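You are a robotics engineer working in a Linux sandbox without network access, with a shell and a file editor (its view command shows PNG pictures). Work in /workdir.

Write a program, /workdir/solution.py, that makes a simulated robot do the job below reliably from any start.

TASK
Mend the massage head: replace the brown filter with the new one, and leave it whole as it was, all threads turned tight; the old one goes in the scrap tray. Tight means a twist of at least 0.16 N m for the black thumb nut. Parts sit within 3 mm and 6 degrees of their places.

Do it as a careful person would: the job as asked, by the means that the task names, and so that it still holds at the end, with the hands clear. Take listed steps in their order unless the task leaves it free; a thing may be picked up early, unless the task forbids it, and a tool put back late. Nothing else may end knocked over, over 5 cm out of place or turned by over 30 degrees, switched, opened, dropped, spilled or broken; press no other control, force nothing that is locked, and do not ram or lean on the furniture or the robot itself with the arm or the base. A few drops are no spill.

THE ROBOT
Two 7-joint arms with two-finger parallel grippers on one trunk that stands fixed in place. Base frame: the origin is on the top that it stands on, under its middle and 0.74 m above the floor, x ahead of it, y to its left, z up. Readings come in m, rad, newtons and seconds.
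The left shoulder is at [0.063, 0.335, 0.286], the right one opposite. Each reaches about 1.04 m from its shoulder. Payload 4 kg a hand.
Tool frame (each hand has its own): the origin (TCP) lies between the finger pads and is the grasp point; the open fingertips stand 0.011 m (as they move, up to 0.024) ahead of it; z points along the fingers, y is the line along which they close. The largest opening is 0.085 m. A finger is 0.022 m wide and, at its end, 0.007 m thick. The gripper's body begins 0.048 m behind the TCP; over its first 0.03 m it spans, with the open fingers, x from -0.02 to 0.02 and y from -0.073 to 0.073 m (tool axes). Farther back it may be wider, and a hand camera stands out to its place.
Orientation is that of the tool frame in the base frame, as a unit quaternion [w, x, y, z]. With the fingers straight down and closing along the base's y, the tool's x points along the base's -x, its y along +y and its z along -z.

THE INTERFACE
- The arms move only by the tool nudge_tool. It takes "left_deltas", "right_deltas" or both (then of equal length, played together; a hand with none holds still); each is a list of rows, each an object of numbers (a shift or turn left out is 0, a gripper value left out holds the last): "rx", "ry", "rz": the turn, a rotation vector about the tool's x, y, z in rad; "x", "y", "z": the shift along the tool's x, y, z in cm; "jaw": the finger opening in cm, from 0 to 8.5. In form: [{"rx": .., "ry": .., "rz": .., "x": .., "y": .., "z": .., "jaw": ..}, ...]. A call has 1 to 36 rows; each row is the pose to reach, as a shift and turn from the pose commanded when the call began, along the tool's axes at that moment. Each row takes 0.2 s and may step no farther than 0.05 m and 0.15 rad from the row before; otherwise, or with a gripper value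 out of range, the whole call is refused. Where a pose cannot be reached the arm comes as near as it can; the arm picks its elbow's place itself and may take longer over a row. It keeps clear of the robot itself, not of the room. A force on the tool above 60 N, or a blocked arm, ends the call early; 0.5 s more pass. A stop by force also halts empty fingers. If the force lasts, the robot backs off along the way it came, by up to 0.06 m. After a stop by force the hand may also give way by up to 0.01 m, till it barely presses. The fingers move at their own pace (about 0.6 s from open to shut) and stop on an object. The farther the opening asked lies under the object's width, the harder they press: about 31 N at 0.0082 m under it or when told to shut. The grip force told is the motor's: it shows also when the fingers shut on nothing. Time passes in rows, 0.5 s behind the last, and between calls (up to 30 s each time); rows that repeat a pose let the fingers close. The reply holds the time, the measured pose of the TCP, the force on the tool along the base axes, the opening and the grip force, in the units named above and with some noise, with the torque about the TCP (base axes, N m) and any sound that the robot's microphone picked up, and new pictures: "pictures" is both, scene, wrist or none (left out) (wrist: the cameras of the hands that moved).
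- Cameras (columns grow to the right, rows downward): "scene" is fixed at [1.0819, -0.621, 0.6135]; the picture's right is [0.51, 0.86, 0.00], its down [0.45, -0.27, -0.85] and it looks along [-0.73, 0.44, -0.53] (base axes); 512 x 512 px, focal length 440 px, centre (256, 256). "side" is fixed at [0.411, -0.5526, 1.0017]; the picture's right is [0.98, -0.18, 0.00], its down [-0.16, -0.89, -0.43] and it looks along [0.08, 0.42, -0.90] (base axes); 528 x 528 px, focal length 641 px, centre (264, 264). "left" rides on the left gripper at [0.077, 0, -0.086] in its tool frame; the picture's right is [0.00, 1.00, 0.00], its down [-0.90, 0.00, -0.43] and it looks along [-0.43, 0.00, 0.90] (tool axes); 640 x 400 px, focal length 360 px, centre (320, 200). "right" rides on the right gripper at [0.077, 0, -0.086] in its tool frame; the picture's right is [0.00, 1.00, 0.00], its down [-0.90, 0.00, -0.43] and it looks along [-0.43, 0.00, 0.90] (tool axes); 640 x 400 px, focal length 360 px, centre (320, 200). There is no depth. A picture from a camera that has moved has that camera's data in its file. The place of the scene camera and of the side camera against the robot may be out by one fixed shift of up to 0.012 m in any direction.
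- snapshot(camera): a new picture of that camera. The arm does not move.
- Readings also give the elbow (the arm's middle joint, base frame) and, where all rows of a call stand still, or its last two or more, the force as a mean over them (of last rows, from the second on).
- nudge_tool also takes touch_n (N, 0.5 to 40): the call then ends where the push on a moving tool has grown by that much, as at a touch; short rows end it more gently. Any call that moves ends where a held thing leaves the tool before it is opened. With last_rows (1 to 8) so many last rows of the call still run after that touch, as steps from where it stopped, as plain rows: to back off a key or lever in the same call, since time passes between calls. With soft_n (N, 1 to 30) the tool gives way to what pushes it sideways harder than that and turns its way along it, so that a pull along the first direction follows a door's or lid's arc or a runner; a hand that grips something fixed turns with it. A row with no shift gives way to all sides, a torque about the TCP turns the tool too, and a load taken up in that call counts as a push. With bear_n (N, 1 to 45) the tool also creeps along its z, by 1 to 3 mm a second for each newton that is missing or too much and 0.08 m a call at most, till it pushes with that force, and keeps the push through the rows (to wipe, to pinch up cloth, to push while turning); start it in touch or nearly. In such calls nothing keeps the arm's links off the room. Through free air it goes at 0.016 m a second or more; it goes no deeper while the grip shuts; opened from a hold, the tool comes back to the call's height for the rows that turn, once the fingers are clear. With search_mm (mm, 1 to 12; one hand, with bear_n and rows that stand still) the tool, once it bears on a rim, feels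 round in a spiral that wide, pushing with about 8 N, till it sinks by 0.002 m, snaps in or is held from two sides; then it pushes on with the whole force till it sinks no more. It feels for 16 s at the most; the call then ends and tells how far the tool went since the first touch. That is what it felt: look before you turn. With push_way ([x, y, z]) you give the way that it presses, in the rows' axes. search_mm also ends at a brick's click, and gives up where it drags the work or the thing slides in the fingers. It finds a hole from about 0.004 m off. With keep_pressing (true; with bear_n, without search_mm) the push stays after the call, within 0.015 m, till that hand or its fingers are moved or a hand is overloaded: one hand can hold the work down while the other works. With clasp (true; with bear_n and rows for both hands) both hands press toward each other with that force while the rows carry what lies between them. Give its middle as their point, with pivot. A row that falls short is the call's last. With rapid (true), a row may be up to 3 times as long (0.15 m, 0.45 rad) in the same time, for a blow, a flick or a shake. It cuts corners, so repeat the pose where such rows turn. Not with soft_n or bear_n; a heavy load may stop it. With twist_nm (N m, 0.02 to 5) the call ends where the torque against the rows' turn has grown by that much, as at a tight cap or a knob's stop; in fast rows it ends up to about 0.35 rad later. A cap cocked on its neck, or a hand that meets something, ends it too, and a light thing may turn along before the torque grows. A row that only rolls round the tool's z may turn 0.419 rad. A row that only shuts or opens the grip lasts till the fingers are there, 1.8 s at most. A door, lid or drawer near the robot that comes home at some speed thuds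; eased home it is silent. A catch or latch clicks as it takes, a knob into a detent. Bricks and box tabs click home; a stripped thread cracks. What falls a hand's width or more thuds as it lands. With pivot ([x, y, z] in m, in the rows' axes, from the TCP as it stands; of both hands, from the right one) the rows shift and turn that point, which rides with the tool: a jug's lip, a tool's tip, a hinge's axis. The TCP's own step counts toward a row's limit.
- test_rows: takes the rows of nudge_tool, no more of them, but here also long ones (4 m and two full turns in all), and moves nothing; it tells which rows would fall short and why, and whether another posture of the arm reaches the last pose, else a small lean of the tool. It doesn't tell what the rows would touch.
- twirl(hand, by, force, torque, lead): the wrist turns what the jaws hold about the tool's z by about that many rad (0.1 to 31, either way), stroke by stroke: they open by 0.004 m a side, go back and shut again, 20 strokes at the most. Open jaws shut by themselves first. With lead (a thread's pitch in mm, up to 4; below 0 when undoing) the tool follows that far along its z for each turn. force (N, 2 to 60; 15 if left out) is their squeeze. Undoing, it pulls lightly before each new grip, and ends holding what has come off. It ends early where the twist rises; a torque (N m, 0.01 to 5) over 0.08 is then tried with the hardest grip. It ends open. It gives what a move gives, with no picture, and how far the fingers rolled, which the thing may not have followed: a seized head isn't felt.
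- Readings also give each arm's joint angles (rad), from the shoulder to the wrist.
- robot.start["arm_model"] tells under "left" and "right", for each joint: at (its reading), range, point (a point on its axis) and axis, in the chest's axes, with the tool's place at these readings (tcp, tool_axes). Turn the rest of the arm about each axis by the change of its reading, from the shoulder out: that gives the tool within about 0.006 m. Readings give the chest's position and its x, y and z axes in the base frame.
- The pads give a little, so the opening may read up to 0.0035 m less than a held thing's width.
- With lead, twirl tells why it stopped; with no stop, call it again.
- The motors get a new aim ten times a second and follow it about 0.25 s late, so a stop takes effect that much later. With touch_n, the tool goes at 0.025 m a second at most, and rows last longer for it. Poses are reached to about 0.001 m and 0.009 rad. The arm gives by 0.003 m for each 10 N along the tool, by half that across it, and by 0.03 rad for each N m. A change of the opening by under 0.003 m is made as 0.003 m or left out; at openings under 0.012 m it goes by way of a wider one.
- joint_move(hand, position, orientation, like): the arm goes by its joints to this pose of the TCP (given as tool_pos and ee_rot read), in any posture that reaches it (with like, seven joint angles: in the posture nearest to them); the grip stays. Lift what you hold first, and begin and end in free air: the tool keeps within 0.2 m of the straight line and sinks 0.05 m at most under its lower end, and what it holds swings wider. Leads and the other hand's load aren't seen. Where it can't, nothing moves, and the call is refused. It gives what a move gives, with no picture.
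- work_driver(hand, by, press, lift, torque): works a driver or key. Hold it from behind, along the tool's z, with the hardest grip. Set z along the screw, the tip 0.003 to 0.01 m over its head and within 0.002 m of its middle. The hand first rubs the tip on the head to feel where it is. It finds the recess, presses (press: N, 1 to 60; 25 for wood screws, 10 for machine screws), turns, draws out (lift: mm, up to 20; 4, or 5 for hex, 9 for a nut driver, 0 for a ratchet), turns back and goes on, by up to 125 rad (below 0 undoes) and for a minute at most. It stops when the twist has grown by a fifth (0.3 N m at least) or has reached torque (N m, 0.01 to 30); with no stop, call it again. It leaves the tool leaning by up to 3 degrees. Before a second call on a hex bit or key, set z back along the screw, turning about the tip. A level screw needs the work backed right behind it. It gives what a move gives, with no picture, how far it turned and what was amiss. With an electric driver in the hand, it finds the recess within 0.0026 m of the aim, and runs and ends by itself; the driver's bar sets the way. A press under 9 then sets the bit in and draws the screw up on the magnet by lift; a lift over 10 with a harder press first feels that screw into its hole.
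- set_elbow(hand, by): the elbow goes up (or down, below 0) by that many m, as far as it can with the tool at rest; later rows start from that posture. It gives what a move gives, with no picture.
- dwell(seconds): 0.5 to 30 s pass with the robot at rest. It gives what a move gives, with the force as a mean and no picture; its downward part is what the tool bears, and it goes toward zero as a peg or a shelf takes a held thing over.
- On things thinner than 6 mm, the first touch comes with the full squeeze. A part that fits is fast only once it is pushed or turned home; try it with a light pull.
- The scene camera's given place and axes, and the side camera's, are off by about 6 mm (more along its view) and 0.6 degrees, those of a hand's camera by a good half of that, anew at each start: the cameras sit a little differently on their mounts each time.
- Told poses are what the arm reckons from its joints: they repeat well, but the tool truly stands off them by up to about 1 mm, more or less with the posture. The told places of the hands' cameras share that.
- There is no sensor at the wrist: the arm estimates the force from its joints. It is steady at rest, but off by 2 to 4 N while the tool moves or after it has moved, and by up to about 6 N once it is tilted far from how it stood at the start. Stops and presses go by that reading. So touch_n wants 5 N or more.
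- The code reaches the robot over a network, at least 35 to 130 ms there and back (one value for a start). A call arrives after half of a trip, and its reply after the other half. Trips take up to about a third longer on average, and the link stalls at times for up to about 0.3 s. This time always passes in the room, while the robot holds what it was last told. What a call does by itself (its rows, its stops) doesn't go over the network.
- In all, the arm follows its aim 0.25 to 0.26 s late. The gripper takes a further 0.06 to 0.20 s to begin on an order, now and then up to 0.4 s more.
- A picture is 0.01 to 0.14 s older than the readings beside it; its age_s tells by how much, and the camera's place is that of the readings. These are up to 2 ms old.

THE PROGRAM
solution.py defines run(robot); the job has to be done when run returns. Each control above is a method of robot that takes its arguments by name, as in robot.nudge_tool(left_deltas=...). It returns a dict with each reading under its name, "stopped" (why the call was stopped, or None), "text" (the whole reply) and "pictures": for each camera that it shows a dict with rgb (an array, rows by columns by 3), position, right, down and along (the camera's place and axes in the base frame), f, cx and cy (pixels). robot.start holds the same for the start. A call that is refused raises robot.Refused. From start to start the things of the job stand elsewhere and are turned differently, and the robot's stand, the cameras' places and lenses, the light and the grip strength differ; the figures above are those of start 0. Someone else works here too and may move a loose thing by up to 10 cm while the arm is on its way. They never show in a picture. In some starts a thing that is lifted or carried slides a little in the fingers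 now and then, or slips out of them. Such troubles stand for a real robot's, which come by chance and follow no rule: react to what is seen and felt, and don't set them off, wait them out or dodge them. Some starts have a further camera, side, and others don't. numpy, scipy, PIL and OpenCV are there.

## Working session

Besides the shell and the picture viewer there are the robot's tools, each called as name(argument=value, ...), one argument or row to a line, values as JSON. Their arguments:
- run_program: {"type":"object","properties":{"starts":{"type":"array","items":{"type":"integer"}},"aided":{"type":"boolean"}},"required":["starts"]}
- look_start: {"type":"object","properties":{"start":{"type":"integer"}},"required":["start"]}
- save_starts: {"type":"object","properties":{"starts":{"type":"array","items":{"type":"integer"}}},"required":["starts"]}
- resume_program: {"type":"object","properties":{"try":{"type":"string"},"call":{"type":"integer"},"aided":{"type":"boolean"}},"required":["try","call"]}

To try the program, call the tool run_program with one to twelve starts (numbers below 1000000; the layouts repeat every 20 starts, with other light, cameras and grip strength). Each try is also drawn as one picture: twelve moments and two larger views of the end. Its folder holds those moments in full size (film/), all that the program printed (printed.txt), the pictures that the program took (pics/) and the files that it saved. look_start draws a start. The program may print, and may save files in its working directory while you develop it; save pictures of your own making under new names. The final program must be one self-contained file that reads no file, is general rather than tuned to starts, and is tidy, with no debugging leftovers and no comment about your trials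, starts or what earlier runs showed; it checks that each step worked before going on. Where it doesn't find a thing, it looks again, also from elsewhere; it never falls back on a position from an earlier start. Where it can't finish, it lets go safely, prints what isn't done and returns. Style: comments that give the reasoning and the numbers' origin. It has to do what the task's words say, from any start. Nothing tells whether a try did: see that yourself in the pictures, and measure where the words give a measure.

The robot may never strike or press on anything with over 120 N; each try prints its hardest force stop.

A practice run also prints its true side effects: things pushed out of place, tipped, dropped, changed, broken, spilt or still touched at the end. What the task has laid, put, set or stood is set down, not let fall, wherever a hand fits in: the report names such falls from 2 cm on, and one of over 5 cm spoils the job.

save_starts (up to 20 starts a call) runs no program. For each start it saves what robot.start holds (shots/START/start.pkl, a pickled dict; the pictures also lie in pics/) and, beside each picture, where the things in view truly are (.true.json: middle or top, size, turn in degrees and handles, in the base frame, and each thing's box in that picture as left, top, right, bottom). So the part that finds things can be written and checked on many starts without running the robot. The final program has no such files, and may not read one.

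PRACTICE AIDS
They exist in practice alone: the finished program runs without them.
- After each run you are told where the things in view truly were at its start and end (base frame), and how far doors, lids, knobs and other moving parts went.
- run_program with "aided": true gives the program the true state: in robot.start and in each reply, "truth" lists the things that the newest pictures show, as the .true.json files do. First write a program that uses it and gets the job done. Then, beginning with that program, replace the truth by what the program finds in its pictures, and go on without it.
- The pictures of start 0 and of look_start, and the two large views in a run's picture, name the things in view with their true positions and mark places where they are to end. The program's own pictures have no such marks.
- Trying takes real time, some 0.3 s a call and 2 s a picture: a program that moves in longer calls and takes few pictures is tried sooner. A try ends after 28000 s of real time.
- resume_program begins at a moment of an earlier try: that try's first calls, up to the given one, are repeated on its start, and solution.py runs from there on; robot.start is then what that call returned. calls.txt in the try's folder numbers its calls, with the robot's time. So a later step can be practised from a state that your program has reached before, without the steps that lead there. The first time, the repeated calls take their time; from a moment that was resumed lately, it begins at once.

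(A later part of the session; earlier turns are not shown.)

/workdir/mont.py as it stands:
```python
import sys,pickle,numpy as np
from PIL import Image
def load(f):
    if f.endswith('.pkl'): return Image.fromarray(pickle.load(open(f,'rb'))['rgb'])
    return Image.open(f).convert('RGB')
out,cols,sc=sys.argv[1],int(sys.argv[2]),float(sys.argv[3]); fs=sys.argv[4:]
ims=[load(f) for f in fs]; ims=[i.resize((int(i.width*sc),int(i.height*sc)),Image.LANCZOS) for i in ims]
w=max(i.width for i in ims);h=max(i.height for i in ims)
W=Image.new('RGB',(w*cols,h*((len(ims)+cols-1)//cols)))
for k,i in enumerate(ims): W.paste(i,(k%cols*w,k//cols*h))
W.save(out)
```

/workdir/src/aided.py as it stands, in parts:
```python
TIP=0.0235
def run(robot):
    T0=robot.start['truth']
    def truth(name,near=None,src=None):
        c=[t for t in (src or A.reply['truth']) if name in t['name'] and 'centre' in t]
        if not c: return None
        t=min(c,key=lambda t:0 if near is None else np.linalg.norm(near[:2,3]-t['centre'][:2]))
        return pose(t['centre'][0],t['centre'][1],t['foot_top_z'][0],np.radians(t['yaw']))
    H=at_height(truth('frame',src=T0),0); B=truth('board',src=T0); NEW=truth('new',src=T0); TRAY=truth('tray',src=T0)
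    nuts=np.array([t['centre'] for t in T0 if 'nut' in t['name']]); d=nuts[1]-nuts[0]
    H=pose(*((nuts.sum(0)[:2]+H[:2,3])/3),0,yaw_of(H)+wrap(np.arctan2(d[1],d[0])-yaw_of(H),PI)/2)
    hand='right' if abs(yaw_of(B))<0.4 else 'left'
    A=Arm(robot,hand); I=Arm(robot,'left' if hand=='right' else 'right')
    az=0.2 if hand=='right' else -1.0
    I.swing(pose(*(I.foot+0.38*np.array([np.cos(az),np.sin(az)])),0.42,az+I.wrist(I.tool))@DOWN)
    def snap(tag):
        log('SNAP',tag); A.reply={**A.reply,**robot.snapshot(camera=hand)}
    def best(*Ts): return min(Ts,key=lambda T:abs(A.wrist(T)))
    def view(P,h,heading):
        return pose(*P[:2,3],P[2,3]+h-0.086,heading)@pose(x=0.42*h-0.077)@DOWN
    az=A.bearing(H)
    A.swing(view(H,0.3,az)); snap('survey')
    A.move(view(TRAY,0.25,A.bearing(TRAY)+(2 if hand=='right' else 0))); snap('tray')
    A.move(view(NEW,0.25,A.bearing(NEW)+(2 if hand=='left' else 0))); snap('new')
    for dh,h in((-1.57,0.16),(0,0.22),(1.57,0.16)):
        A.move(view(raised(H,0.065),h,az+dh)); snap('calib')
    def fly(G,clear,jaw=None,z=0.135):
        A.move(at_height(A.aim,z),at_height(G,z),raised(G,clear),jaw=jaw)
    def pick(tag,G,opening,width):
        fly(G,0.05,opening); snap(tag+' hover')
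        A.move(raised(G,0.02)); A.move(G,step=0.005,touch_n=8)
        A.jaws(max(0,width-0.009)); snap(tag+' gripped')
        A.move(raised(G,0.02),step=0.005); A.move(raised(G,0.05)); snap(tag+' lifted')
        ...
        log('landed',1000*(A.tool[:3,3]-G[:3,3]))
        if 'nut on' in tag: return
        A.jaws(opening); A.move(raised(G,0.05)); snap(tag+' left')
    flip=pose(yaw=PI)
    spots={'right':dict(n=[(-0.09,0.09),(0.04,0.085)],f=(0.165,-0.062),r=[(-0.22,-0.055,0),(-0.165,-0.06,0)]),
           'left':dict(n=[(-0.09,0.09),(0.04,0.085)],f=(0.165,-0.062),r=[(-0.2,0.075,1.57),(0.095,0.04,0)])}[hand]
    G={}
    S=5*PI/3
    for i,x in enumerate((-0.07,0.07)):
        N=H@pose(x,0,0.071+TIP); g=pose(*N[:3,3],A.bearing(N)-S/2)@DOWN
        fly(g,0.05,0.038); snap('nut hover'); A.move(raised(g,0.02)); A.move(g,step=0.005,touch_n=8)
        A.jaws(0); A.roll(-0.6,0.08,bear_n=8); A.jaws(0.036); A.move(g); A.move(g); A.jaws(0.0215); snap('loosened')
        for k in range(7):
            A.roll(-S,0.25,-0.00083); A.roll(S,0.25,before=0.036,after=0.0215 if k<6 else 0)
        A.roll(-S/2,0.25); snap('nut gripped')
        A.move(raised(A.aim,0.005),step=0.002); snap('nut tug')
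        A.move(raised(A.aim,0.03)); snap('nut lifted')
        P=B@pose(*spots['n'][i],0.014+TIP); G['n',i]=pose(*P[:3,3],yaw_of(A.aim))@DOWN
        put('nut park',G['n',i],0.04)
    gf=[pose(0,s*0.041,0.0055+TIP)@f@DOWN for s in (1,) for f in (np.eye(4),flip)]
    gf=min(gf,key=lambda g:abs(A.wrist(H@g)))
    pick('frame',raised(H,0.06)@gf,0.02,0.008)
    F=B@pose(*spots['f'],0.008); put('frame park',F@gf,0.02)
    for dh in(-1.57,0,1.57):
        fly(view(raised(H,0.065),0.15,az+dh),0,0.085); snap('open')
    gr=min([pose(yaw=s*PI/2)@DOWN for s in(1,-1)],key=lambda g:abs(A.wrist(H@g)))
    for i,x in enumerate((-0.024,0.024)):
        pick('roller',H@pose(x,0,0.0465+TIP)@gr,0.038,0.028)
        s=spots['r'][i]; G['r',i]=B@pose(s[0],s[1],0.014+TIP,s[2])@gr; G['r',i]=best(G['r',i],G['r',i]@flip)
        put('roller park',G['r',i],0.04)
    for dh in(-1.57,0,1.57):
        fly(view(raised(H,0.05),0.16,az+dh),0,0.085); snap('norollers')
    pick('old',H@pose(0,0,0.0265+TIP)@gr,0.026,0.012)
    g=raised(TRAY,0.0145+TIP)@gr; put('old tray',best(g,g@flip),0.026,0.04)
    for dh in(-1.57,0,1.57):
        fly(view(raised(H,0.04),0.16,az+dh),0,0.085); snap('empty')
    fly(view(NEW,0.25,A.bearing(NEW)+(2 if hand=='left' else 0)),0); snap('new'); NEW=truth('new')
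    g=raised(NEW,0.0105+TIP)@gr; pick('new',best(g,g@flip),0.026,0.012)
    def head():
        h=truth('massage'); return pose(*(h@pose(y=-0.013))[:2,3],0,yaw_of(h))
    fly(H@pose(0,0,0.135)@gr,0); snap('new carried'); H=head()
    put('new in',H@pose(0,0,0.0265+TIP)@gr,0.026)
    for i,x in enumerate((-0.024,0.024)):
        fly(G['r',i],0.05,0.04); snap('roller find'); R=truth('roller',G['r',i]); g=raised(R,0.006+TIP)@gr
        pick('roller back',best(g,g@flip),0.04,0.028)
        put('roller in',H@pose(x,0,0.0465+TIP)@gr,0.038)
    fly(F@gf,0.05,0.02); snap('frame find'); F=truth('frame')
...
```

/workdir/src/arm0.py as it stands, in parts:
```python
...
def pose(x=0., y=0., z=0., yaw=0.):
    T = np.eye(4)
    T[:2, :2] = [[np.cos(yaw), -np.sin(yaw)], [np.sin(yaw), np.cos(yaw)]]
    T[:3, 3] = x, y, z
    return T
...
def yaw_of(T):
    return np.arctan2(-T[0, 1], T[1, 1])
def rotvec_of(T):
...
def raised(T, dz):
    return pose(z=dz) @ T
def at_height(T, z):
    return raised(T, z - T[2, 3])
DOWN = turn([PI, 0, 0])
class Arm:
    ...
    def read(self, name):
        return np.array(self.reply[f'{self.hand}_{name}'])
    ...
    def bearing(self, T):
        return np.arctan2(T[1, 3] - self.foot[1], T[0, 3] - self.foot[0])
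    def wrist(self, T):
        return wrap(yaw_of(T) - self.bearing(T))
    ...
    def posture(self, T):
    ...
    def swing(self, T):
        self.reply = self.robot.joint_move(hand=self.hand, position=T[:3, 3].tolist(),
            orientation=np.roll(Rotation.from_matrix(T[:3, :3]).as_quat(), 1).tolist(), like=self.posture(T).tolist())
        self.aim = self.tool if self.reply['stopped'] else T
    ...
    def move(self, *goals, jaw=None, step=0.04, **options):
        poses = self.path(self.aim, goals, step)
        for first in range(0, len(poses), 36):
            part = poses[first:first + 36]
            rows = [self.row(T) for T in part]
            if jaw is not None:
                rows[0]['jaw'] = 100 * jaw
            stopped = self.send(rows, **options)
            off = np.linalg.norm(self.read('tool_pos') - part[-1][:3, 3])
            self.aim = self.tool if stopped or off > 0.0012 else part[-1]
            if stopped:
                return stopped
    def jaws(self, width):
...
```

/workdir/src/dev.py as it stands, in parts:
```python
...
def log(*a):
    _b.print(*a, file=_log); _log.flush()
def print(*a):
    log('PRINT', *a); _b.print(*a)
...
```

```bash
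cd /workdir; grep -v 'roller\|brown\|frame\|leaflet\|board\|tray' runs/011_start0/log.txt | sed -n '12,75p' | cut -c1-190
```

```text
SNAP new
7 snap right
8 30.2 nudge 30 p [0.387, -0.2238, 0.1398] F [0.0, -0.7, 0.1] Mz 0.09 w 0.0851 0.1 J [-0.36, 1.55, -2.13, 2.07, 1.26, 2.05, 3.06] right hand out of reach, approached as far as the arm can: r
SNAP calib
9 snap right
10 37.4 nudge 33 p [0.4096, -0.2313, 0.1994] F [-0.8, -0.9, -1.6] Mz 0.01 w 0.0851 0.0 J [-0.57, 0.57, -1.25, 1.9, 0.6, 1.12, -0.64]
SNAP calib
11 snap right
12 40.5 nudge 12 p [0.3977, -0.2448, 0.1391] F [-1.3, 0.0, -0.6] Mz 0.04 w 0.0851 0.1 J [-0.63, 0.93, -1.51, 2.05, 1.0, 1.24, 0.55]
SNAP calib
13 snap right
14 44.7 nudge 18 p [0.3257, -0.2455, 0.1452] F [-1.5, -2.4, -2.0] Mz 0.04 w 0.038 0.1 J [-0.57, 1.23, -1.93, 2.24, 1.08, 1.62, 2.23]
SNAP nut hover
15 snap right
16 45.5 nudge 1 p [0.3248, -0.2456, 0.1147] F [0.1, -2.0, -0.1] Mz 0.16 w 0.038 0.1 J [-0.55, 1.29, -1.87, 2.29, 1.16, 1.6, 2.19]
17 47.1 nudge 5 8 p [0.3256, -0.2461, 0.0949] F [-0.4, -1.8, 1.2] Mz 0.16 w 0.0376 0.1 J [-0.55, 1.32, -1.82, 2.31, 1.22, 1.58, 2.17]
18 48.2 nudge 1 p [0.3257, -0.2463, 0.0949] F [0.5, -2.5, 0.7] Mz 0.19 w 0.0259 30.8 J [-0.55, 1.32, -1.82, 2.31, 1.22, 1.58, 2.17]
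19 50.4 nudge 8 8 p [0.3259, -0.2462, 0.095] F [0.5, -4.3, 6.7] Mz 0.22 w 0.0259 30.5 J [-0.52, 1.39, -1.88, 2.31, 1.23, 1.67, 2.73]
      T black thumb nut (0.326, -0.246, 0.075) 43.0 0
20 51.8 nudge 1 p [0.3259, -0.2462, 0.095] F [-1.3, -1.6, -1.2] Mz 0.22 w 0.036 0.1 J [-0.52, 1.39, -1.88, 2.31, 1.23, 1.67, 2.73]
21 53.3 nudge 5 p [0.3256, -0.2459, 0.0941] F [-0.5, -1.5, 0.3] Mz 0.1 w 0.036 0.1 J [-0.54, 1.3, -1.8, 2.32, 1.22, 1.56, 2.17]
22 54.1 nudge 1 p [0.3255, -0.2456, 0.0942] F [-0.5, -1.5, 0.4] Mz 0.1 w 0.036 0.2 J [-0.54, 1.3, -1.8, 2.31, 1.22, 1.56, 2.18]
23 55.2 nudge 1 p [0.3257, -0.2458, 0.0942] F [2.0, -3.0, -0.3] Mz 0.08 w 0.0259 18.4 J [-0.54, 1.3, -1.8, 2.32, 1.22, 1.56, 2.17]
SNAP loosened
24 snap right
25 57.2 nudge 21 p [0.324, -0.2451, 0.094] F [2.4, -3.3, -0.9] Mz 0.03 w 0.0259 17.9 J [-0.36, 1.66, -2.15, 2.33, 1.22, 2.05, 3.06] right hand out of reach, approached as far as the arm can:
      T massage head (0.391, -0.223, 0.043) 8.0 0
      T black thumb nut (0.324, -0.245, 0.075) 108.0 0
      T black thumb nut (0.463, -0.226, 0.075) 8.0 0
26 63.3 nudge 23 p [0.3228, -0.245, 0.0945] F [-1.2, -2.8, -0.3] Mz 0.04 w 0.0265 18.1 J [0.07, 0.35, -0.3, 2.34, 0.23, 0.48, -0.71]
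      T black thumb nut (0.462, -0.226, 0.075) 8.0 0
27 68.5 nudge 21 p [0.3231, -0.2453, 0.0947] F [0.2, -1.6, 0.2] Mz 0.19 w 0.0259 17.4 J [-0.35, 1.66, -2.15, 2.33, 1.21, 2.05, 3.06]
      T black thumb nut (0.323, -0.246, 0.076) 45.0 0
28 74.5 nudge 23 p [0.323, -0.2451, 0.095] F [-1.1, -3.2, 0.0] Mz -0.05 w 0.0268 18.3 J [0.09, 0.34, -0.27, 2.34, 0.2, 0.48, -0.67]
      T massage head (0.391, -0.222, 0.043) 8.0 0
      T black thumb nut (0.323, -0.245, 0.076) 45.0 0
29 79.7 nudge 21 p [0.3235, -0.2451, 0.0955] F [-3.3, -2.7, 0.1] Mz 0.13 w 0.0268 17.6 J [-0.35, 1.66, -2.16, 2.33, 1.21, 2.05, 3.06]
      T black thumb nut (0.323, -0.245, 0.077) -15.0 0
30 86.1 nudge 23 p [0.3237, -0.2446, 0.0961] F [-0.3, -1.6, 0.2] Mz 0.12 w 0.0265 17.9 J [0.1, 0.34, -0.26, 2.34, 0.2, 0.48, -0.67]
      T black thumb nut (0.323, -0.244, 0.077) -15.0 0
31 91.3 nudge 21 p [0.3237, -0.2446, 0.0969] F [-0.1, -3.6, 0.2] Mz -0.06 w 0.0265 17.4 J [-0.35, 1.65, -2.16, 2.33, 1.21, 2.05, 3.06]
      T black thumb nut (0.323, -0.244, 0.078) -74.0 0
32 97.3 nudge 23 p [0.3232, -0.2443, 0.0974] F [-0.1, -3.7, -0.8] Mz -0.12 w 0.0265 17.0 J [0.1, 0.33, -0.27, 2.34, 0.19, 0.49, -0.67]
33 102.4 nudge 21 p [0.3233, -0.245, 0.0986] F [-3.7, -1.1, 2.0] Mz 0.1 w 0.0259 16.6 J [-0.36, 1.65, -2.16, 2.33, 1.2, 2.05, 3.06]
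      T black thumb nut (0.323, -0.245, 0.079) -139.0 0
34 109.1 nudge 23 p [0.3233, -0.2451, 0.0972] F [-1.9, -4.4, 0.8] Mz 0.01 w 0.0268 18.2 J [0.1, 0.33, -0.26, 2.34, 0.19, 0.49, -0.66]
      T black thumb nut (0.323, -0.245, 0.079) -138.0 0
35 114.3 nudge 21 p [0.3237, -0.2451, 0.0978] F [-2.7, -2.8, -0.4] Mz 0.23 w 0.0268 17.5 J [-0.36, 1.65, -2.16, 2.33, 1.2, 2.05, 3.06]
      T black thumb nut (0.323, -0.245, 0.079) 161.0 0
      T black thumb nut (0.462, -0.225, 0.075) 8.0 0
36 120.2 nudge 23 p [0.3236, -0.2449, 0.0991] F [-1.3, -1.8, -1.1] Mz -0.07 w 0.0268 18.1 J [0.09, 0.33, -0.27, 2.34, 0.19, 0.49, -0.66]
37 125.5 nudge 21 p [0.3235, -0.2446, 0.1] F [-2.5, -1.9, 3.8] Mz 0.04 w 0.0268 17.8 J [-0.36, 1.64, -2.16, 2.32, 1.2, 2.04, 3.06]
      T black thumb nut (0.323, -0.244, 0.08) 102.0 0
38 131.7 nudge 23 p [0.3234, -0.2446, 0.0991] F [-1.2, -1.7, -1.7] Mz 0.17 w 0.0256 30.7 J [0.02, 0.34, -0.36, 2.33, 0.26, 0.5, -0.74]
      T black thumb nut (0.323, -0.244, 0.08) 101.0 0
39 134.4 nudge 11 p [0.3228, -0.2444, 0.0994] F [-2.1, -1.0, 0.3] Mz 0.06 w 0.0256 30.7 J [-0.49, 0.57, -1.09, 2.32, 0.82, 0.71, 1.27]
      T black thumb nut (0.323, -0.244, 0.081) -108.0 0
SNAP nut gripped
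40 snap right
41 135.6 nudge 3 p [0.323, -0.2448, 0.1015] F [0.9, -1.1, -8.1] Mz -0.01 w 0.0256 30.7 J [-0.49, 0.57, -1.1, 2.31, 0.8, 0.73, 1.28]
      T massage head (0.39, -0.222, 0.044) 8.0 1
      T black thumb nut (0.323, -0.245, 0.083) -109.0 1
      T black thumb nut (0.462, -0.226, 0.075) 8.0 1
SNAP nut tug
```

```bash
cd /workdir; for s in 0 7; do grep -v '^      T\|SNAP\|snap' runs/011_start$s/log.txt | head -9 | sed 's/F \[.*J/J/' | cut -c1-220; grep -B2 'T new' runs/011_start$s/log.txt | grep -v '^--' | cut -c1-90 | head -12;  grep -B6 'nut tug' runs/011_start$s/log.txt | grep 'nudge\|nut'| cut -c1-160; done; grep -v '^      T\|SNAP\|snap' runs/011_start7/log.txt | sed -n '16,22p' | cut -c1-220
```

```text
1 9.2 joint p [0.4325, 0.4055, 0.4202] J [-0.14, 0.16, 0.07, 1.32, -0.01, 1.66, -0.76]
2 16.8 joint p [0.4423, -0.2232, 0.2138] J [0.24, 0.31, -0.04, 1.8, 0.02, 1.03, -0.01]
4 20.4 nudge 15 p [0.6125, -0.1412, 0.172] J [0.11, 0.81, -0.46, 1.15, 0.34, 1.25, 1.74]
6 23.2 nudge 11 p [0.2425, -0.1328, 0.1716] J [0.63, 0.12, -0.21, 2.24, 0.04, 0.78, -0.05]
8 30.2 nudge 30 p [0.387, -0.2238, 0.1398] J [-0.36, 1.55, -2.13, 2.07, 1.26, 2.05, 3.06] right hand out of reach, approached as far as the arm can: row 30 (row 30: joint 6, 7 at its end (1 is at the shoulder); short by 
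10 37.4 nudge 33 p [0.4096, -0.2313, 0.1994] J [-0.57, 0.57, -1.25, 1.9, 0.6, 1.12, -0.64]
12 40.5 nudge 12 p [0.3977, -0.2448, 0.1391] J [-0.63, 0.93, -1.51, 2.05, 1.0, 1.24, 0.55]
14 44.7 nudge 18 p [0.3257, -0.2455, 0.1452] J [-0.57, 1.23, -1.93, 2.24, 1.08, 1.62, 2.23]
16 45.5 nudge 1 p [0.3248, -0.2456, 0.1147] J [-0.55, 1.29, -1.87, 2.29, 1.16, 1.6, 2.19]
1 9.2 joint p [0.4325, 0.4055, 0.4202] F [0.3, 0.1, -1.4] Mz 0.16 w 0.0851 0.0 J [-0.14, 0
      T massage head (0.393, -0.223, 0.043) 8.0 0
      T new filter (0.224, -0.153, 0.019) 23.0 0
169 snap right
170 370.1 nudge 1 p [0.2246, -0.1518, 0.0619] F [0.2, -0.7, 0.9] Mz 0.14 w 0.0256 0.0 J [1
      T new filter (0.237, -0.177, 0.019) 27.0 0
171 372.9 nudge 4 8 p [0.2244, -0.1529, 0.0417] F [-1.4, -0.9, 0.4] Mz 0.06 w 0.0256 0.1 J
      T new filter (0.256, -0.213, 0.019) 30.0 0
210 423.7 nudge 3 p [0.3457, -0.146, 0.0874] F [-0.5, -1.5, -7.5] Mz 0.25 w 0.0275 30.5 J 
      T massage head (0.366, -0.13, 0.049) -116.0 6
      T new filter (0.255, -0.213, 0.019) 30.0 0
      T black thumb nut (0.323, -0.245, 0.083) -109.0 1
      T black thumb nut (0.462, -0.226, 0.075) 8.0 1
SNAP nut tug
74 227.8 nudge 21 p [0.4637, -0.2267, 0.0994] F [0.0, -0.8, -2.2] Mz 0.09 w 0.022 0.0 J [-0.39, 1.64, -2.04, 1.88, 1.49, 2.04, 3.06]
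75 234.0 nudge 23 p [0.4636, -0.2258, 0.099] F [-1.1, -2.4, -0.5] Mz 0.06 w 0.0 25.1 J [0.27, 0.54, 0.04, 1.9, -0.03, 0.71, -0.91]
76 236.8 nudge 11 p [0.4637, -0.2262, 0.0993] F [0.5, -1.9, 1.1] Mz 0.05 w 0.0 25.1 J [-0.22, 0.65, -0.7, 1.88, 0.56, 0.82, 1.16]
SNAP nut gripped
78 238.0 nudge 3 p [0.4635, -0.2265, 0.1045] F [0.7, -2.8, -0.5] Mz -0.09 w 0.0 24.9 J [-0.23, 0.64, -0.7, 1.88, 0.56, 0.83, 1.16]
SNAP nut tug
1 9.0 joint p [0.2651, -0.6501, 0.4196] J [-1.0, 0.16, 0.01, 1.32, -0.01, 1.66, 0.39]
2 19.0 joint p [0.3108, -0.2041, 0.2138] J [0.73, 0.96, -1.08, 1.04, -2.33, -1.53, 2.69]
4 21.9 nudge 7 p [0.2387, 0.052, 0.1716] J [0.09, 0.6, -1.32, 2.05, -2.46, -1.04, 2.39]
6 25.5 nudge 13 p [0.2928, -0.3273, 0.1731] J [1.15, 1.19, -0.61, 0.33, -2.58, -1.68, 1.07]
8 30.4 nudge 21 p [0.2998, -0.1556, 0.1381] J [0.84, 0.76, -0.5, 1.4, -2.76, -1.08, -1.84]
10 38.6 nudge 34 p [0.2964, -0.1731, 0.1989] J [0.6, 1.1, -1.46, 1.22, -2.05, -1.64, 2.46]
12 41.7 nudge 12 p [0.2809, -0.1633, 0.1391] J [0.61, 1.02, -1.19, 1.38, -2.2, -1.36, 0.89]
14 45.8 nudge 17 p [0.2839, -0.228, 0.1442] J [0.87, 0.95, -0.76, 1.11, -2.52, -1.3, -0.89]
16 46.9 nudge 1 p [0.2837, -0.2296, 0.1142] J [0.87, 0.98, -0.74, 1.14, -2.5, -1.24, -0.91]
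1 9.0 joint p [0.2651, -0.6501, 0.4196] F [-0.6, 0.8, 0.0] Mz -0.19 w 0.0851 0.1 J [-1.0, 
      T massage head (0.277, -0.158, 0.043) 85.0 0
      T new filter (0.272, -0.345, 0.019) 17.0 0
173 snap left
174 397.6 nudge 4 p [0.2723, -0.3445, 0.0621] F [-0.8, 1.4, -1.2] Mz -0.03 w 0.012 35.5 J 
      T new filter (0.272, -0.345, 0.039) 17.0 0
175 399.1 nudge 1 p [0.2728, -0.3448, 0.0918] F [-0.2, 1.5, -0.3] Mz -0.08 w 0.012 35.3 J 
      T new filter (0.273, -0.345, 0.069) 17.0 0
176 snap left
177 403.0 nudge 12 p [0.2906, -0.16, 0.1353] F [-0.7, 0.3, -0.4] Mz -0.09 w 0.012 35.4 J [
      T new filter (0.29, -0.16, 0.112) 85.0 0
178 snap left
      T black thumb nut (0.286, -0.229, 0.083) 54.0 1
      T black thumb nut (0.296, -0.09, 0.075) 86.0 1
SNAP nut tug
74 249.7 nudge 21 p [0.2976, -0.0901, 0.1] F [-1.2, 1.2, 0.7] Mz -0.06 w 0.0221 0.0 J [0.98, 0.65, -0.11, 1.67, -3.06, -0.84, -3.06]
75 256.2 nudge 23 p [0.2975, -0.0898, 0.099] F [0.2, 1.2, 0.3] Mz 0.0 w 0.0 34.0 J [0.38, 1.29, -1.57, 1.64, -1.86, -1.54, 1.29]
76 259.2 nudge 11 p [0.2972, -0.0899, 0.0992] F [-0.1, 2.1, 0.4] Mz -0.1 w 0.0 34.5 J [0.58, 0.8, -0.79, 1.66, -2.49, -0.97, -0.93]
SNAP nut gripped
78 260.4 nudge 3 p [0.2969, -0.0896, 0.1041] F [-0.4, 1.2, 0.1] Mz -0.09 w 0.0 34.9 J [0.58, 0.79, -0.79, 1.65, -2.49, -0.98, -0.92]
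SNAP nut tug
23 56.8 nudge 1 p [0.2842, -0.2292, 0.0949] F [0.0, 1.7, -0.9] Mz 0.03 w 0.0269 21.1 J [0.86, 1.01, -0.74, 1.17, -2.48, -1.2, -0.94]
25 59.9 nudge 21 p [0.2846, -0.2296, 0.0952] F [-3.8, -0.5, 0.7] Mz -0.16 w 0.0269 21.0 J [1.14, 0.89, -0.1, 1.18, -3.06, -1.08, -3.06] left hand out of reach, approached as far as the arm can: row 11 (row 11: joint 5, 7
26 67.0 nudge 23 p [0.2857, -0.2296, 0.0951] F [0.3, 0.9, -0.1] Mz -0.03 w 0.0269 20.9 J [0.72, 1.25, -1.32, 1.15, -1.97, -1.48, 1.6]
27 72.6 nudge 21 p [0.2852, -0.2306, 0.0957] F [-2.3, -2.1, 0.9] Mz -0.01 w 0.0269 20.6 J [1.13, 0.89, -0.1, 1.18, -3.06, -1.08, -3.06]
28 80.2 nudge 23 p [0.2858, -0.2295, 0.095] F [-2.3, 1.1, 1.5] Mz -0.03 w 0.0259 16.8 J [0.72, 1.25, -1.32, 1.15, -1.97, -1.48, 1.6]
29 85.8 nudge 21 p [0.2855, -0.2295, 0.0959] F [-0.2, 1.3, -0.5] Mz -0.09 w 0.0259 16.6 J [1.14, 0.89, -0.1, 1.18, -3.06, -1.07, -3.06]
30 93.4 nudge 23 p [0.2861, -0.2295, 0.0968] F [-0.6, 1.7, 2.3] Mz 0.0 w 0.0269 20.9 J [0.72, 1.24, -1.32, 1.15, -1.98, -1.49, 1.6]
```

```bash
cd /workdir; python3 - <<'E'
s=open('src/arm0.py').read()
s=s.replace("    return np.arctan2(-T[0, 1], T[1, 1])","    up = np.sign(T[2,2])\n    return np.arctan2(-up*T[0, 1], up*T[1, 1])")
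s=s.replace("            if stopped:\n                return stopped","            if stopped or off>0.005:\n                raise RuntimeError(stopped) if 'touch_n' not in options else StopIteration")
s=s.replace("raise RuntimeError(stopped) if 'touch_n' not in options else StopIteration","if 'touch_n' not in options: raise RuntimeError(stopped)\n                return stopped")
open('src/arm0.py','w').write(s)
s=open('src/aided.py').read()
s=s.replace("""    g=raised(NEW,0.0105+TIP)@gr; pick('new',best(g,g@flip),0.026,0.012)
""","""    for k in range(2):
        g=raised(NEW,0.0105+TIP)@gr; pick('new',best(g,g@flip),0.026,0.012)
        if A.read('grip_width')>0.008: break
        fly(view(NEW,0.3,A.bearing(NEW)),0,0.085); snap('new'); NEW=truth('new')
""")
open('src/aided.py','w').write(s)
E
cat src/arm0.py src/aided.py src/dev.py > solution.py; python3 -c "
exec(open('src/arm0.py').read())
import pickle,types
for s,h in((0,'right'),(7,'left')):
    r=types.SimpleNamespace(start=pickle.load(open(f'shots/{s}/start.pkl','rb')))
    A=Arm(r,h); print(A.wrist(A.tool),A.posture(A.tool).round(2),A.zero)
    T=pose(0.35,-0.2,0.1,0.3)@DOWN; print(A.wrist(T),A.posture(T).round(2))
"
```

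```text
-2.5495382083585936 [-0.59  0.42  0.    1.34 -0.    1.38 -2.55] [-0.2604   0.4393   0.53093  1.35752 -0.21974  1.40359 -2.35567]
-0.12129053096378017 [ 0.42  0.37  0.    2.22  0.    0.55 -0.12]
-2.5028033620471657 [0.64 0.45 0.   1.08 0.   1.62 2.51] [ 0.59236  0.45152 -0.07819  1.07303  0.03403  1.61809  2.48064]
1.370128601920161 [ 1.07  0.88  0.    1.16  0.    1.1  -1.37]
```

run_program(
  starts=[20,27],
  aided=true,
)

```text
start 20: the program crashed; ended at 284 s after 118 calls; force stops 0; side effects: mh roller0 is still touched; picture: runs/012_start20/film.png
truly, at the start (base frame, m): massage head middle [0.393, -0.223, 0.043], turned 8.0 degrees; new filter middle [0.224, -0.153, 0.019], turned 23.0 degrees; green roller middle [0.371, -0.239, 0.055], turned 8.0 degrees; green roller middle [0.419, -0.233, 0.055], turned 8.0 degrees; grey sealing frame middle [0.395, -0.236, 0.069], turned 8.0 degrees; black thumb nut middle [0.326, -0.246, 0.075], turned 8.0 degrees; black thumb nut middle [0.464, -0.226, 0.075], turned 8.0 degrees; brown filter middle [0.395, -0.236, 0.027], turned 8.0 degrees; scrap tray top [0.631, -0.162, 0.012], turned -1.0 degrees; service board middle [0.44, -0.204, 0.004], turned -1.0 degrees; scrap tray middle [0.631, -0.162, 0.019], turned -1.0 degrees; service leaflet middle [0.445, 0.284, 0.133], turned -1.0 degrees
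truly, at the end (base frame, m): massage head middle [0.393, -0.223, 0.043], turned 8.0 degrees; new filter middle [0.224, -0.153, 0.019], turned 23.0 degrees; green roller middle [0.22, -0.254, 0.118], turned -1.0 degrees; green roller middle [0.419, -0.232, 0.054], turned 8.0 degrees; grey sealing frame middle [0.604, -0.268, 0.017], turned -1.0 degrees; black thumb nut middle [0.35, -0.113, 0.018], turned 134.0 degrees; black thumb nut middle [0.482, -0.12, 0.018], turned 133.0 degrees; brown filter middle [0.395, -0.235, 0.027], turned 8.0 degrees; scrap tray top [0.631, -0.162, 0.012], turned -1.0 degrees; service board middle [0.44, -0.204, 0.004], turned -1.0 degrees; service leaflet middle [0.445, 0.284, 0.133], turned -1.0 degrees; scrap tray middle [0.631, -0.162, 0.019], turned -1.0 degrees
Traceback (most recent call last):
  File "solution.py", line 254, in run
    try: _inner(_Spy(robot))
         ~~~~~~^^^^^^^^^^^^^
  File "solution.py", line 182, in run
    put('roller park',G['r',i],0.04)
    ~~~^^^^^^^^^^^^^^^^^^^^^^^^^^^^^
  File "solution.py", line 151, in put
    fly(G,clear); snap(tag+' over')
    ~~~^^^^^^^^^
  File "solution.py", line 144, in fly
    A.move(at_height(A.aim,z),at_height(G,z),raised(G,clear),jaw=jaw)
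    ~~~~~~^^^^^^^^^^^^^^^^^^^^^^^^^^^^^^^^^^^^^^^^^^^^^^^^^^^^^^^^^^^
  File "solution.py", line 103, in move
    if 'touch_n' not in options: raise RuntimeError(stopped)
                                 ^^^^^^^^^^^^^^^^^^^^^^^^^^^
RuntimeError: None

start 27: the program crashed; ended at 296 s after 118 calls; force stops 0; side effects: mh roller0 is still touched; picture: runs/012_start27/film.png
truly, at the start (base frame, m): massage head middle [0.277, -0.158, 0.043], turned 85.0 degrees; new filter middle [0.272, -0.345, 0.019], turned 17.0 degrees; green roller middle [0.288, -0.183, 0.055], turned 85.0 degrees; green roller middle [0.292, -0.136, 0.055], turned 85.0 degrees; grey sealing frame middle [0.29, -0.16, 0.069], turned 85.0 degrees; black thumb nut middle [0.284, -0.229, 0.075], turned 85.0 degrees; black thumb nut middle [0.296, -0.09, 0.075], turned 85.0 degrees; brown filter middle [0.29, -0.16, 0.027], turned 85.0 degrees; scrap tray top [0.224, 0.076, 0.012], turned 87.0 degrees; service board middle [0.259, -0.116, 0.004], turned 87.0 degrees; scrap tray middle [0.224, 0.076, 0.019], turned 87.0 degrees
truly, at the end (base frame, m): massage head middle [0.277, -0.159, 0.043], turned 85.0 degrees; new filter middle [0.272, -0.345, 0.019], turned 17.0 degrees; green roller middle [0.181, -0.304, 0.119], turned 2.0 degrees; green roller middle [0.292, -0.136, 0.054], turned 85.0 degrees; grey sealing frame middle [0.33, 0.046, 0.017], turned 87.0 degrees; black thumb nut middle [0.164, -0.202, 0.018], turned -151.0 degrees; black thumb nut middle [0.176, -0.071, 0.018], turned -152.0 degrees; brown filter middle [0.29, -0.16, 0.027], turned 85.0 degrees; scrap tray top [0.224, 0.076, 0.012], turned 87.0 degrees; service board middle [0.259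, -0.116, 0.004], turned 87.0 degrees; scrap tray middle [0.224, 0.076, 0.019], turned 87.0 degrees; service leaflet middle [-0.213, -0.192, 0.133], turned 94.0 degrees
Traceback (most recent call last):
  File "solution.py", line 254, in run
    try: _inner(_Spy(robot))
         ~~~~~~^^^^^^^^^^^^^
  File "solution.py", line 182, in run
    put('roller park',G['r',i],0.04)
    ~~~^^^^^^^^^^^^^^^^^^^^^^^^^^^^^
  File "solution.py", line 151, in put
    fly(G,clear); snap(tag+' over')
    ~~~^^^^^^^^^
  File "solution.py", line 144, in fly
    A.move(at_height(A.aim,z),at_height(G,z),raised(G,clear),jaw=jaw)
    ~~~~~~^^^^^^^^^^^^^^^^^^^^^^^^^^^^^^^^^^^^^^^^^^^^^^^^^^^^^^^^^^^
  File "solution.py", line 103, in move
    if 'touch_n' not in options: raise RuntimeError(stopped)
                                 ^^^^^^^^^^^^^^^^^^^^^^^^^^^
RuntimeError: None
```

```bash
cd /workdir; for d in runs/012*; do echo $d; grep 'landed\|over$\|left the\|sound\|heard' $d/log.txt | cut -c1-200 | paste - - ; done
```

```text
runs/012_start20
SNAP nut hover	SNAP nut park over
landed [-0.4844 -1.157   0.9   ]	SNAP nut hover
SNAP nut park over	landed [ 0.5226 -0.389  -0.4   ]
SNAP frame hover	SNAP frame park over
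landed [-0.0084  0.3764  0.4   ]	SNAP roller hover
runs/012_start27
SNAP nut hover	SNAP nut park over
landed [-0.8131 -0.5336 -1.    ]	SNAP nut hover
SNAP nut park over	landed [-0.7099  0.4063 -0.2   ]
SNAP frame hover	SNAP frame park over
landed [-0.0067  0.0252  0.    ]	SNAP roller hover
```

```bash
cd /workdir; for s in 20 27; do grep '^118\|^2[5-7] ' runs/012_start$s/log.txt | cut -c1-330; grep -B6 'nut tug' runs/012_start$s/log.txt | grep 'nudge\|nut ('| cut -c1-160; done; cat > tags.py <<'E'
import re,sys
def tags(d):
    out=[];tag=None
    for l in open(d+'/log.txt'):
        if l.startswith('SNAP'): tag=l[5:].strip()
        m=re.match(r'(\d+) snap',l)
        if m: out.append((tag,f'{d}/c{int(m[1]):03d}.pkl'))
    return out
if __name__=='__main__': print([(t,f[-7:-4]) for t,f in tags(sys.argv[1])])
E
python3 tags.py runs/012_start20
python3 - <<'E'
s=open('mont.py').read()
s=s.replace("    if f.endswith('.pkl'): return Image.fromarray(pickle.load(open(f,'rb'))['rgb'])","    if f.endswith('.pkl'):\n        d=pickle.load(open(f,'rb')); return Image.fromarray(d['rgb'] if 'rgb' in d else list(d['pictures'].values())[0]['rgb'])")
open('mont.py','w').write(s)
E
```

```text
25 52.1 nudge 21 p [0.3256, -0.2459, 0.0956] F [-0.9, -0.9, -0.5] Mz -0.15 w 0.026 15.8 J [-0.39, 0.49, -0.91, 2.32, 0.71, 0.62, 1.87]
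26 58.1 nudge 23 p [0.3255, -0.246, 0.0958] F [0.5, -0.3, -1.8] Mz -0.14 w 0.0265 17.9 J [0.76, 0.35, 0.58, 2.36, -0.39, 0.52, -2.17]
27 63.0 nudge 21 p [0.3252, -0.2459, 0.0966] F [0.0, -0.9, -2.1] Mz -0.18 w 0.0265 17.9 J [-0.39, 0.49, -0.92, 2.32, 0.7, 0.62, 1.87]
118 284.1 nudge 7 p [0.2205, -0.2553, 0.1333] F [-0.9, -0.4, -2.2] Mz -0.06 w 0.0276 34.2 J [-0.62, 0.08, -1.07, 2.53, 0.13, 0.58, 0.99] right hand out of reach, approached as far as the arm can: row 6 (row 6: joint 4 at its end (1 is at the shoulder); short by 0.032 m and 0.0 rad)
      T black thumb nut (0.465, -0.226, 0.075) 8.0 0
41 129.5 nudge 3 p [0.3268, -0.2449, 0.1062] F [1.4, 2.4, -2.9] Mz -0.27 w 0.0265 42.5 J [0.17, 0.3, -0.17, 2.33, 0.1, 0.52, -0.1]
      T black thumb nut (0.325, -0.245, 0.086) 134.0 0
76 236.2 nudge 11 p [0.4644, -0.2264, 0.1006] F [0.7, -0.8, -1.5] Mz -0.03 w 0.0269 43.2 J [0.15, 0.54, -0.14, 1.9, 0.12, 0.71, -0.1]
      T black thumb nut (0.464, -0.226, 0.081) 132.0 0
78 237.6 nudge 3 p [0.4642, -0.2264, 0.1049] F [0.0, 0.2, -3.3] Mz -0.19 w 0.0269 43.0 J [0.15, 0.53, -0.14, 1.9, 0.12, 0.72, -0.11]
      T black thumb nut (0.464, -0.226, 0.086) 132.0 0
25 64.3 nudge 21 p [0.2839, -0.2293, 0.0953] F [0.7, 0.0, -2.1] Mz -0.08 w 0.0269 18.1 J [1.54, 0.98, 0.78, 1.2, -0.67, 1.22, -2.2]
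26 70.8 nudge 23 p [0.2835, -0.2294, 0.0947] F [-0.6, 0.7, 0.2] Mz -0.11 w 0.0269 18.3 J [0.84, 1.03, -0.81, 1.16, 0.72, 1.23, 2.19]
27 76.0 nudge 21 p [0.2835, -0.2291, 0.0952] F [0.4, 2.0, -0.5] Mz 0.12 w 0.0269 18.1 J [1.53, 0.97, 0.75, 1.2, -0.65, 1.21, -2.22]
118 295.7 nudge 14 p [0.1804, -0.3045, 0.1352] F [0.3, 0.7, -1.0] Mz -0.01 w 0.0277 38.1 J [1.33, 0.96, -0.13, 0.89, 0.11, 1.3, 0.1] left hand out of reach, approached as far as the arm can: row 12 (row 12: the arm would meet the robot's body; short by 0.01 m and 0.087 rad)
39 145.6 nudge 11 p [0.2832, -0.2297, 0.0997] F [-0.5, -0.7, -1.2] Mz -0.03 w 0.0269 38.7 J [1.27, 0.88, 0.17, 1.18, -0.15, 1.1, 0.09]
      T black thumb nut (0.284, -0.23, 0.081) -151.0 0
41 146.8 nudge 3 p [0.2833, -0.2294, 0.1057] F [0.3, -0.3, -2.2] Mz -0.03 w 0.0269 38.5 J [1.27, 0.87, 0.17, 1.17, -0.15, 1.11, 0.09]
      T black thumb nut (0.284, -0.23, 0.087) -151.0 0
76 251.3 nudge 11 p [0.2959, -0.0908, 0.1005] F [-0.2, 0.8, -0.6] Mz 0.0 w 0.0269 38.9 J [1.05, 0.64, -0.01, 1.68, 0.01, 0.82, -0.01]
      T black thumb nut (0.296, -0.09, 0.081) -152.0 0
78 252.5 nudge 3 p [0.2958, -0.0904, 0.1053] F [-0.8, 0.7, -1.7] Mz -0.03 w 0.0269 38.1 J [1.05, 0.63, -0.02, 1.67, 0.01, 0.84, -0.01]
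      T black thumb nut (0.296, -0.09, 0.086) -152.0 0
[('survey', '003'), ('tray', '005'), ('new', '007'), ('calib', '009'), ('calib', '011'), ('calib', '013'), ('nut hover', '015'), ('loosened', '024'), ('nut gripped', '040'), ('nut tug', '042'), ('nut lifted', '044'), ('nut park over', '046'), ('nut park left', '050'), ('nut hover', '052'), ('loosened', '061'), ('nut gripped', '077'), ('nut tug', '079'), ('nut lifted', '081'), ('nut park over', '083'), ('nut park left', '087'), ('frame hover', '089'), ('frame gripped', '093'), ('frame lifted', '096'), ('frame park over', '098'), ('frame park left', '102'), ('open', '104'), ('open', '106'), ('open', '108'), ('roller hover', '110'), ('roller gripped', '114'), ('roller lifted', '117')]
```

```bash
cd /workdir; d=runs/012_start20; python3 mont.py tmp/a.png 3 1 $d/c0{03,15,40,44,46,50,93,96}.pkl $d/c1{02,04,06,17}.pkl
```

```text
(no output)
```

View /workdir/tmp/a.png

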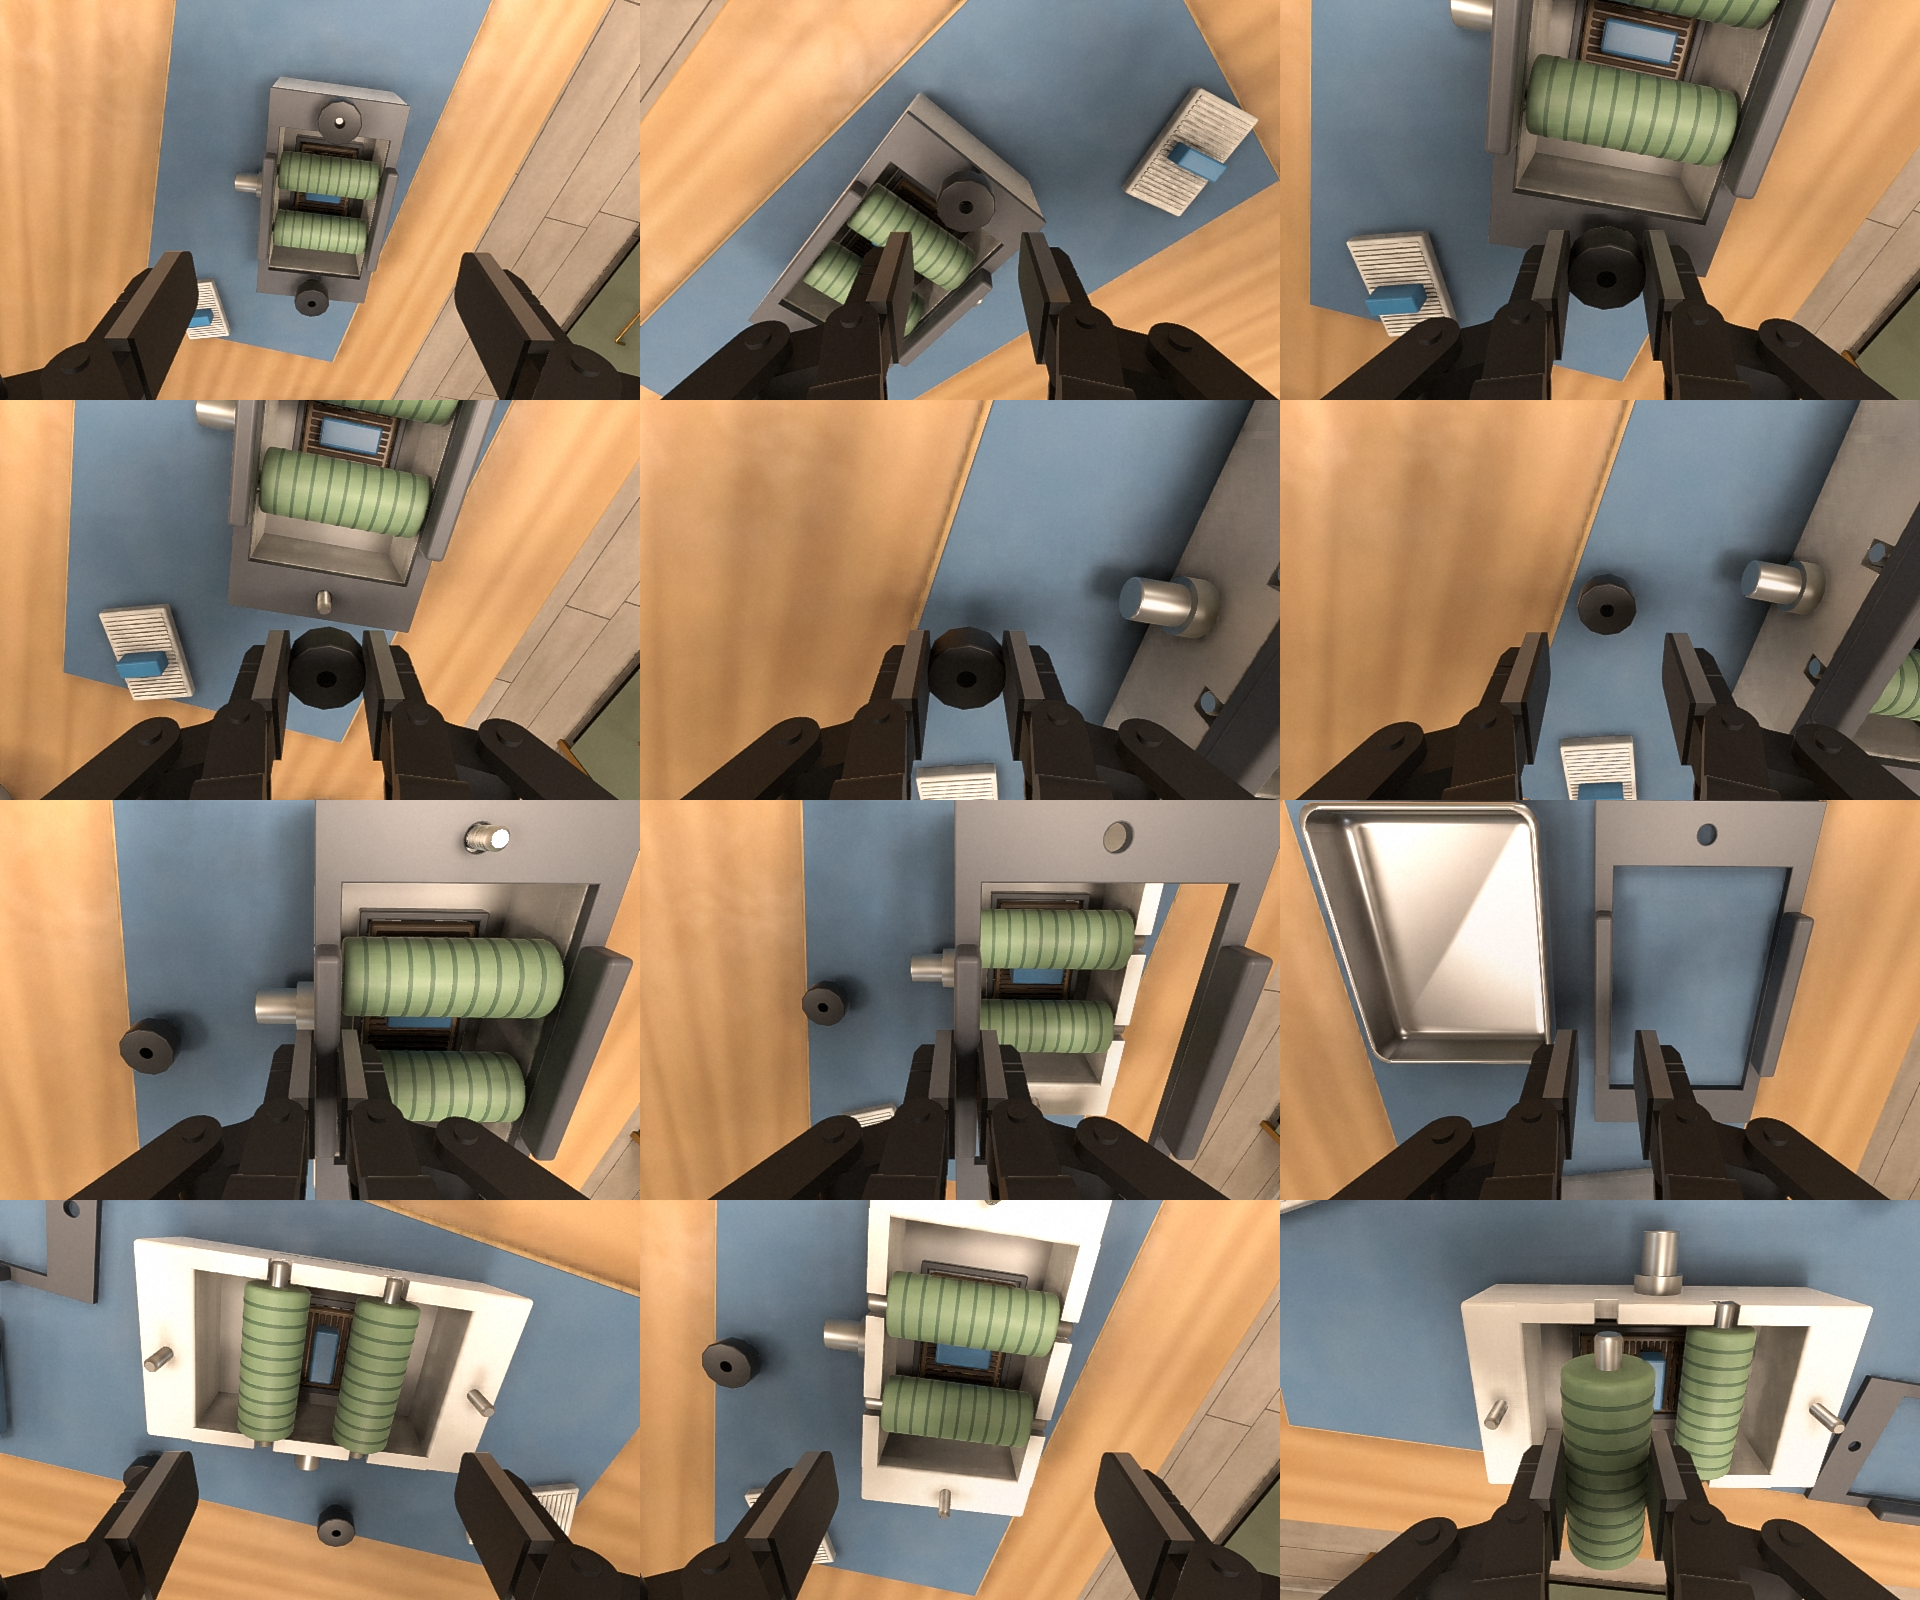

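```bash
cd /workdir; python3 - <<'E'
s=open('src/aided.py').read()
a=s.index("    H=at_height(truth"); b=s.index("    def snap(tag)")
s=s[:a]+"""    H=pose(0.395,-0.2358,0,np.radians(8.2)); B=pose(0.44,-0.204,0,-0.017); NEW=pose(0.224,-0.153,0.008,0.4); TRAY=pose(0.631,-0.162,0.008,-0.017)
    hand='right'; A=Arm(robot,hand)
"""+s[b:]
a=s.index("    A.swing(view"); b=s.index("    def fly")
s=s[:a]+s[b:]
a=s.index("    for i,x in enumerate((-0.07,0.07)):\n        N=H@pose(x,0,0.071"); b=s.index("    gf=[")
s=s[:a]+"    G['n',0]=pose(0.35,-0.113,0.014+TIP,0.3)@DOWN; G['n',1]=pose(0.482,-0.12,0.014+TIP,0.25)@DOWN\n"+s[b:]
a=s.index("    pick('frame',"); b=s.index("    gr=min")
s=s[:a]+"    F=pose(0.604,-0.268,0.008,-0.017)\n"+s[b:]
s=s.replace("        pick('roller',H","        if i: pick('roller',H")
s=s.replace("s=spots['r'][i]; G['r',i]=B@pose(s[0],s[1],0.014+TIP,s[2])@gr;","G['r',i]=pose(0.39+0.08*i,-0.025,0.0065+TIP,0.3*i)@gr;")
open('src/aided2.py','w').write(s)
E
cat src/arm0.py src/aided2.py src/dev.py > solution.py; tail -1 runs/012_start20/calls.txt
```

```text
118 284.1 s nudge_tool
```

resume_program(
  try="012_start20",
  call=118,
  aided=true,
)

```text
start 20: the program ran to its end; ended at 465 s after 150 calls; force stops 0; side effects: none; picture: runs/013_start20/film.png
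truly, at the start (base frame, m): massage head middle [0.393, -0.223, 0.043], turned 8.0 degrees; new filter middle [0.224, -0.153, 0.019], turned 23.0 degrees; green roller middle [0.371, -0.239, 0.055], turned 8.0 degrees; green roller middle [0.419, -0.233, 0.055], turned 8.0 degrees; grey sealing frame middle [0.395, -0.236, 0.069], turned 8.0 degrees; black thumb nut middle [0.326, -0.246, 0.075], turned 8.0 degrees; black thumb nut middle [0.464, -0.226, 0.075], turned 8.0 degrees; brown filter middle [0.395, -0.236, 0.027], turned 8.0 degrees; scrap tray top [0.631, -0.162, 0.012], turned -1.0 degrees; service board middle [0.44, -0.204, 0.004], turned -1.0 degrees; scrap tray middle [0.631, -0.162, 0.019], turned -1.0 degrees; service leaflet middle [0.445, 0.284, 0.133], turned -1.0 degrees
truly, at the end (base frame, m): massage head middle [0.393, -0.223, 0.043], turned 8.0 degrees; new filter middle [0.395, -0.235, 0.03], turned 8.0 degrees; green roller middle [0.371, -0.238, 0.054], turned 8.0 degrees; green roller middle [0.419, -0.232, 0.054], turned 8.0 degrees; grey sealing frame middle [0.395, -0.235, 0.069], turned 8.0 degrees; black thumb nut middle [0.325, -0.245, 0.081], turned 134.0 degrees; black thumb nut middle [0.464, -0.226, 0.081], turned 132.0 degrees; brown filter middle [0.631, -0.16, 0.023], turned -1.0 degrees; scrap tray top [0.631, -0.161, 0.012], turned -1.0 degrees; service board middle [0.44, -0.204, 0.004], turned -1.0 degrees; scrap tray middle [0.631, -0.161, 0.019], turned -1.0 degrees; service leaflet middle [0.445, 0.284, 0.133], turned -1.0 degrees
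```

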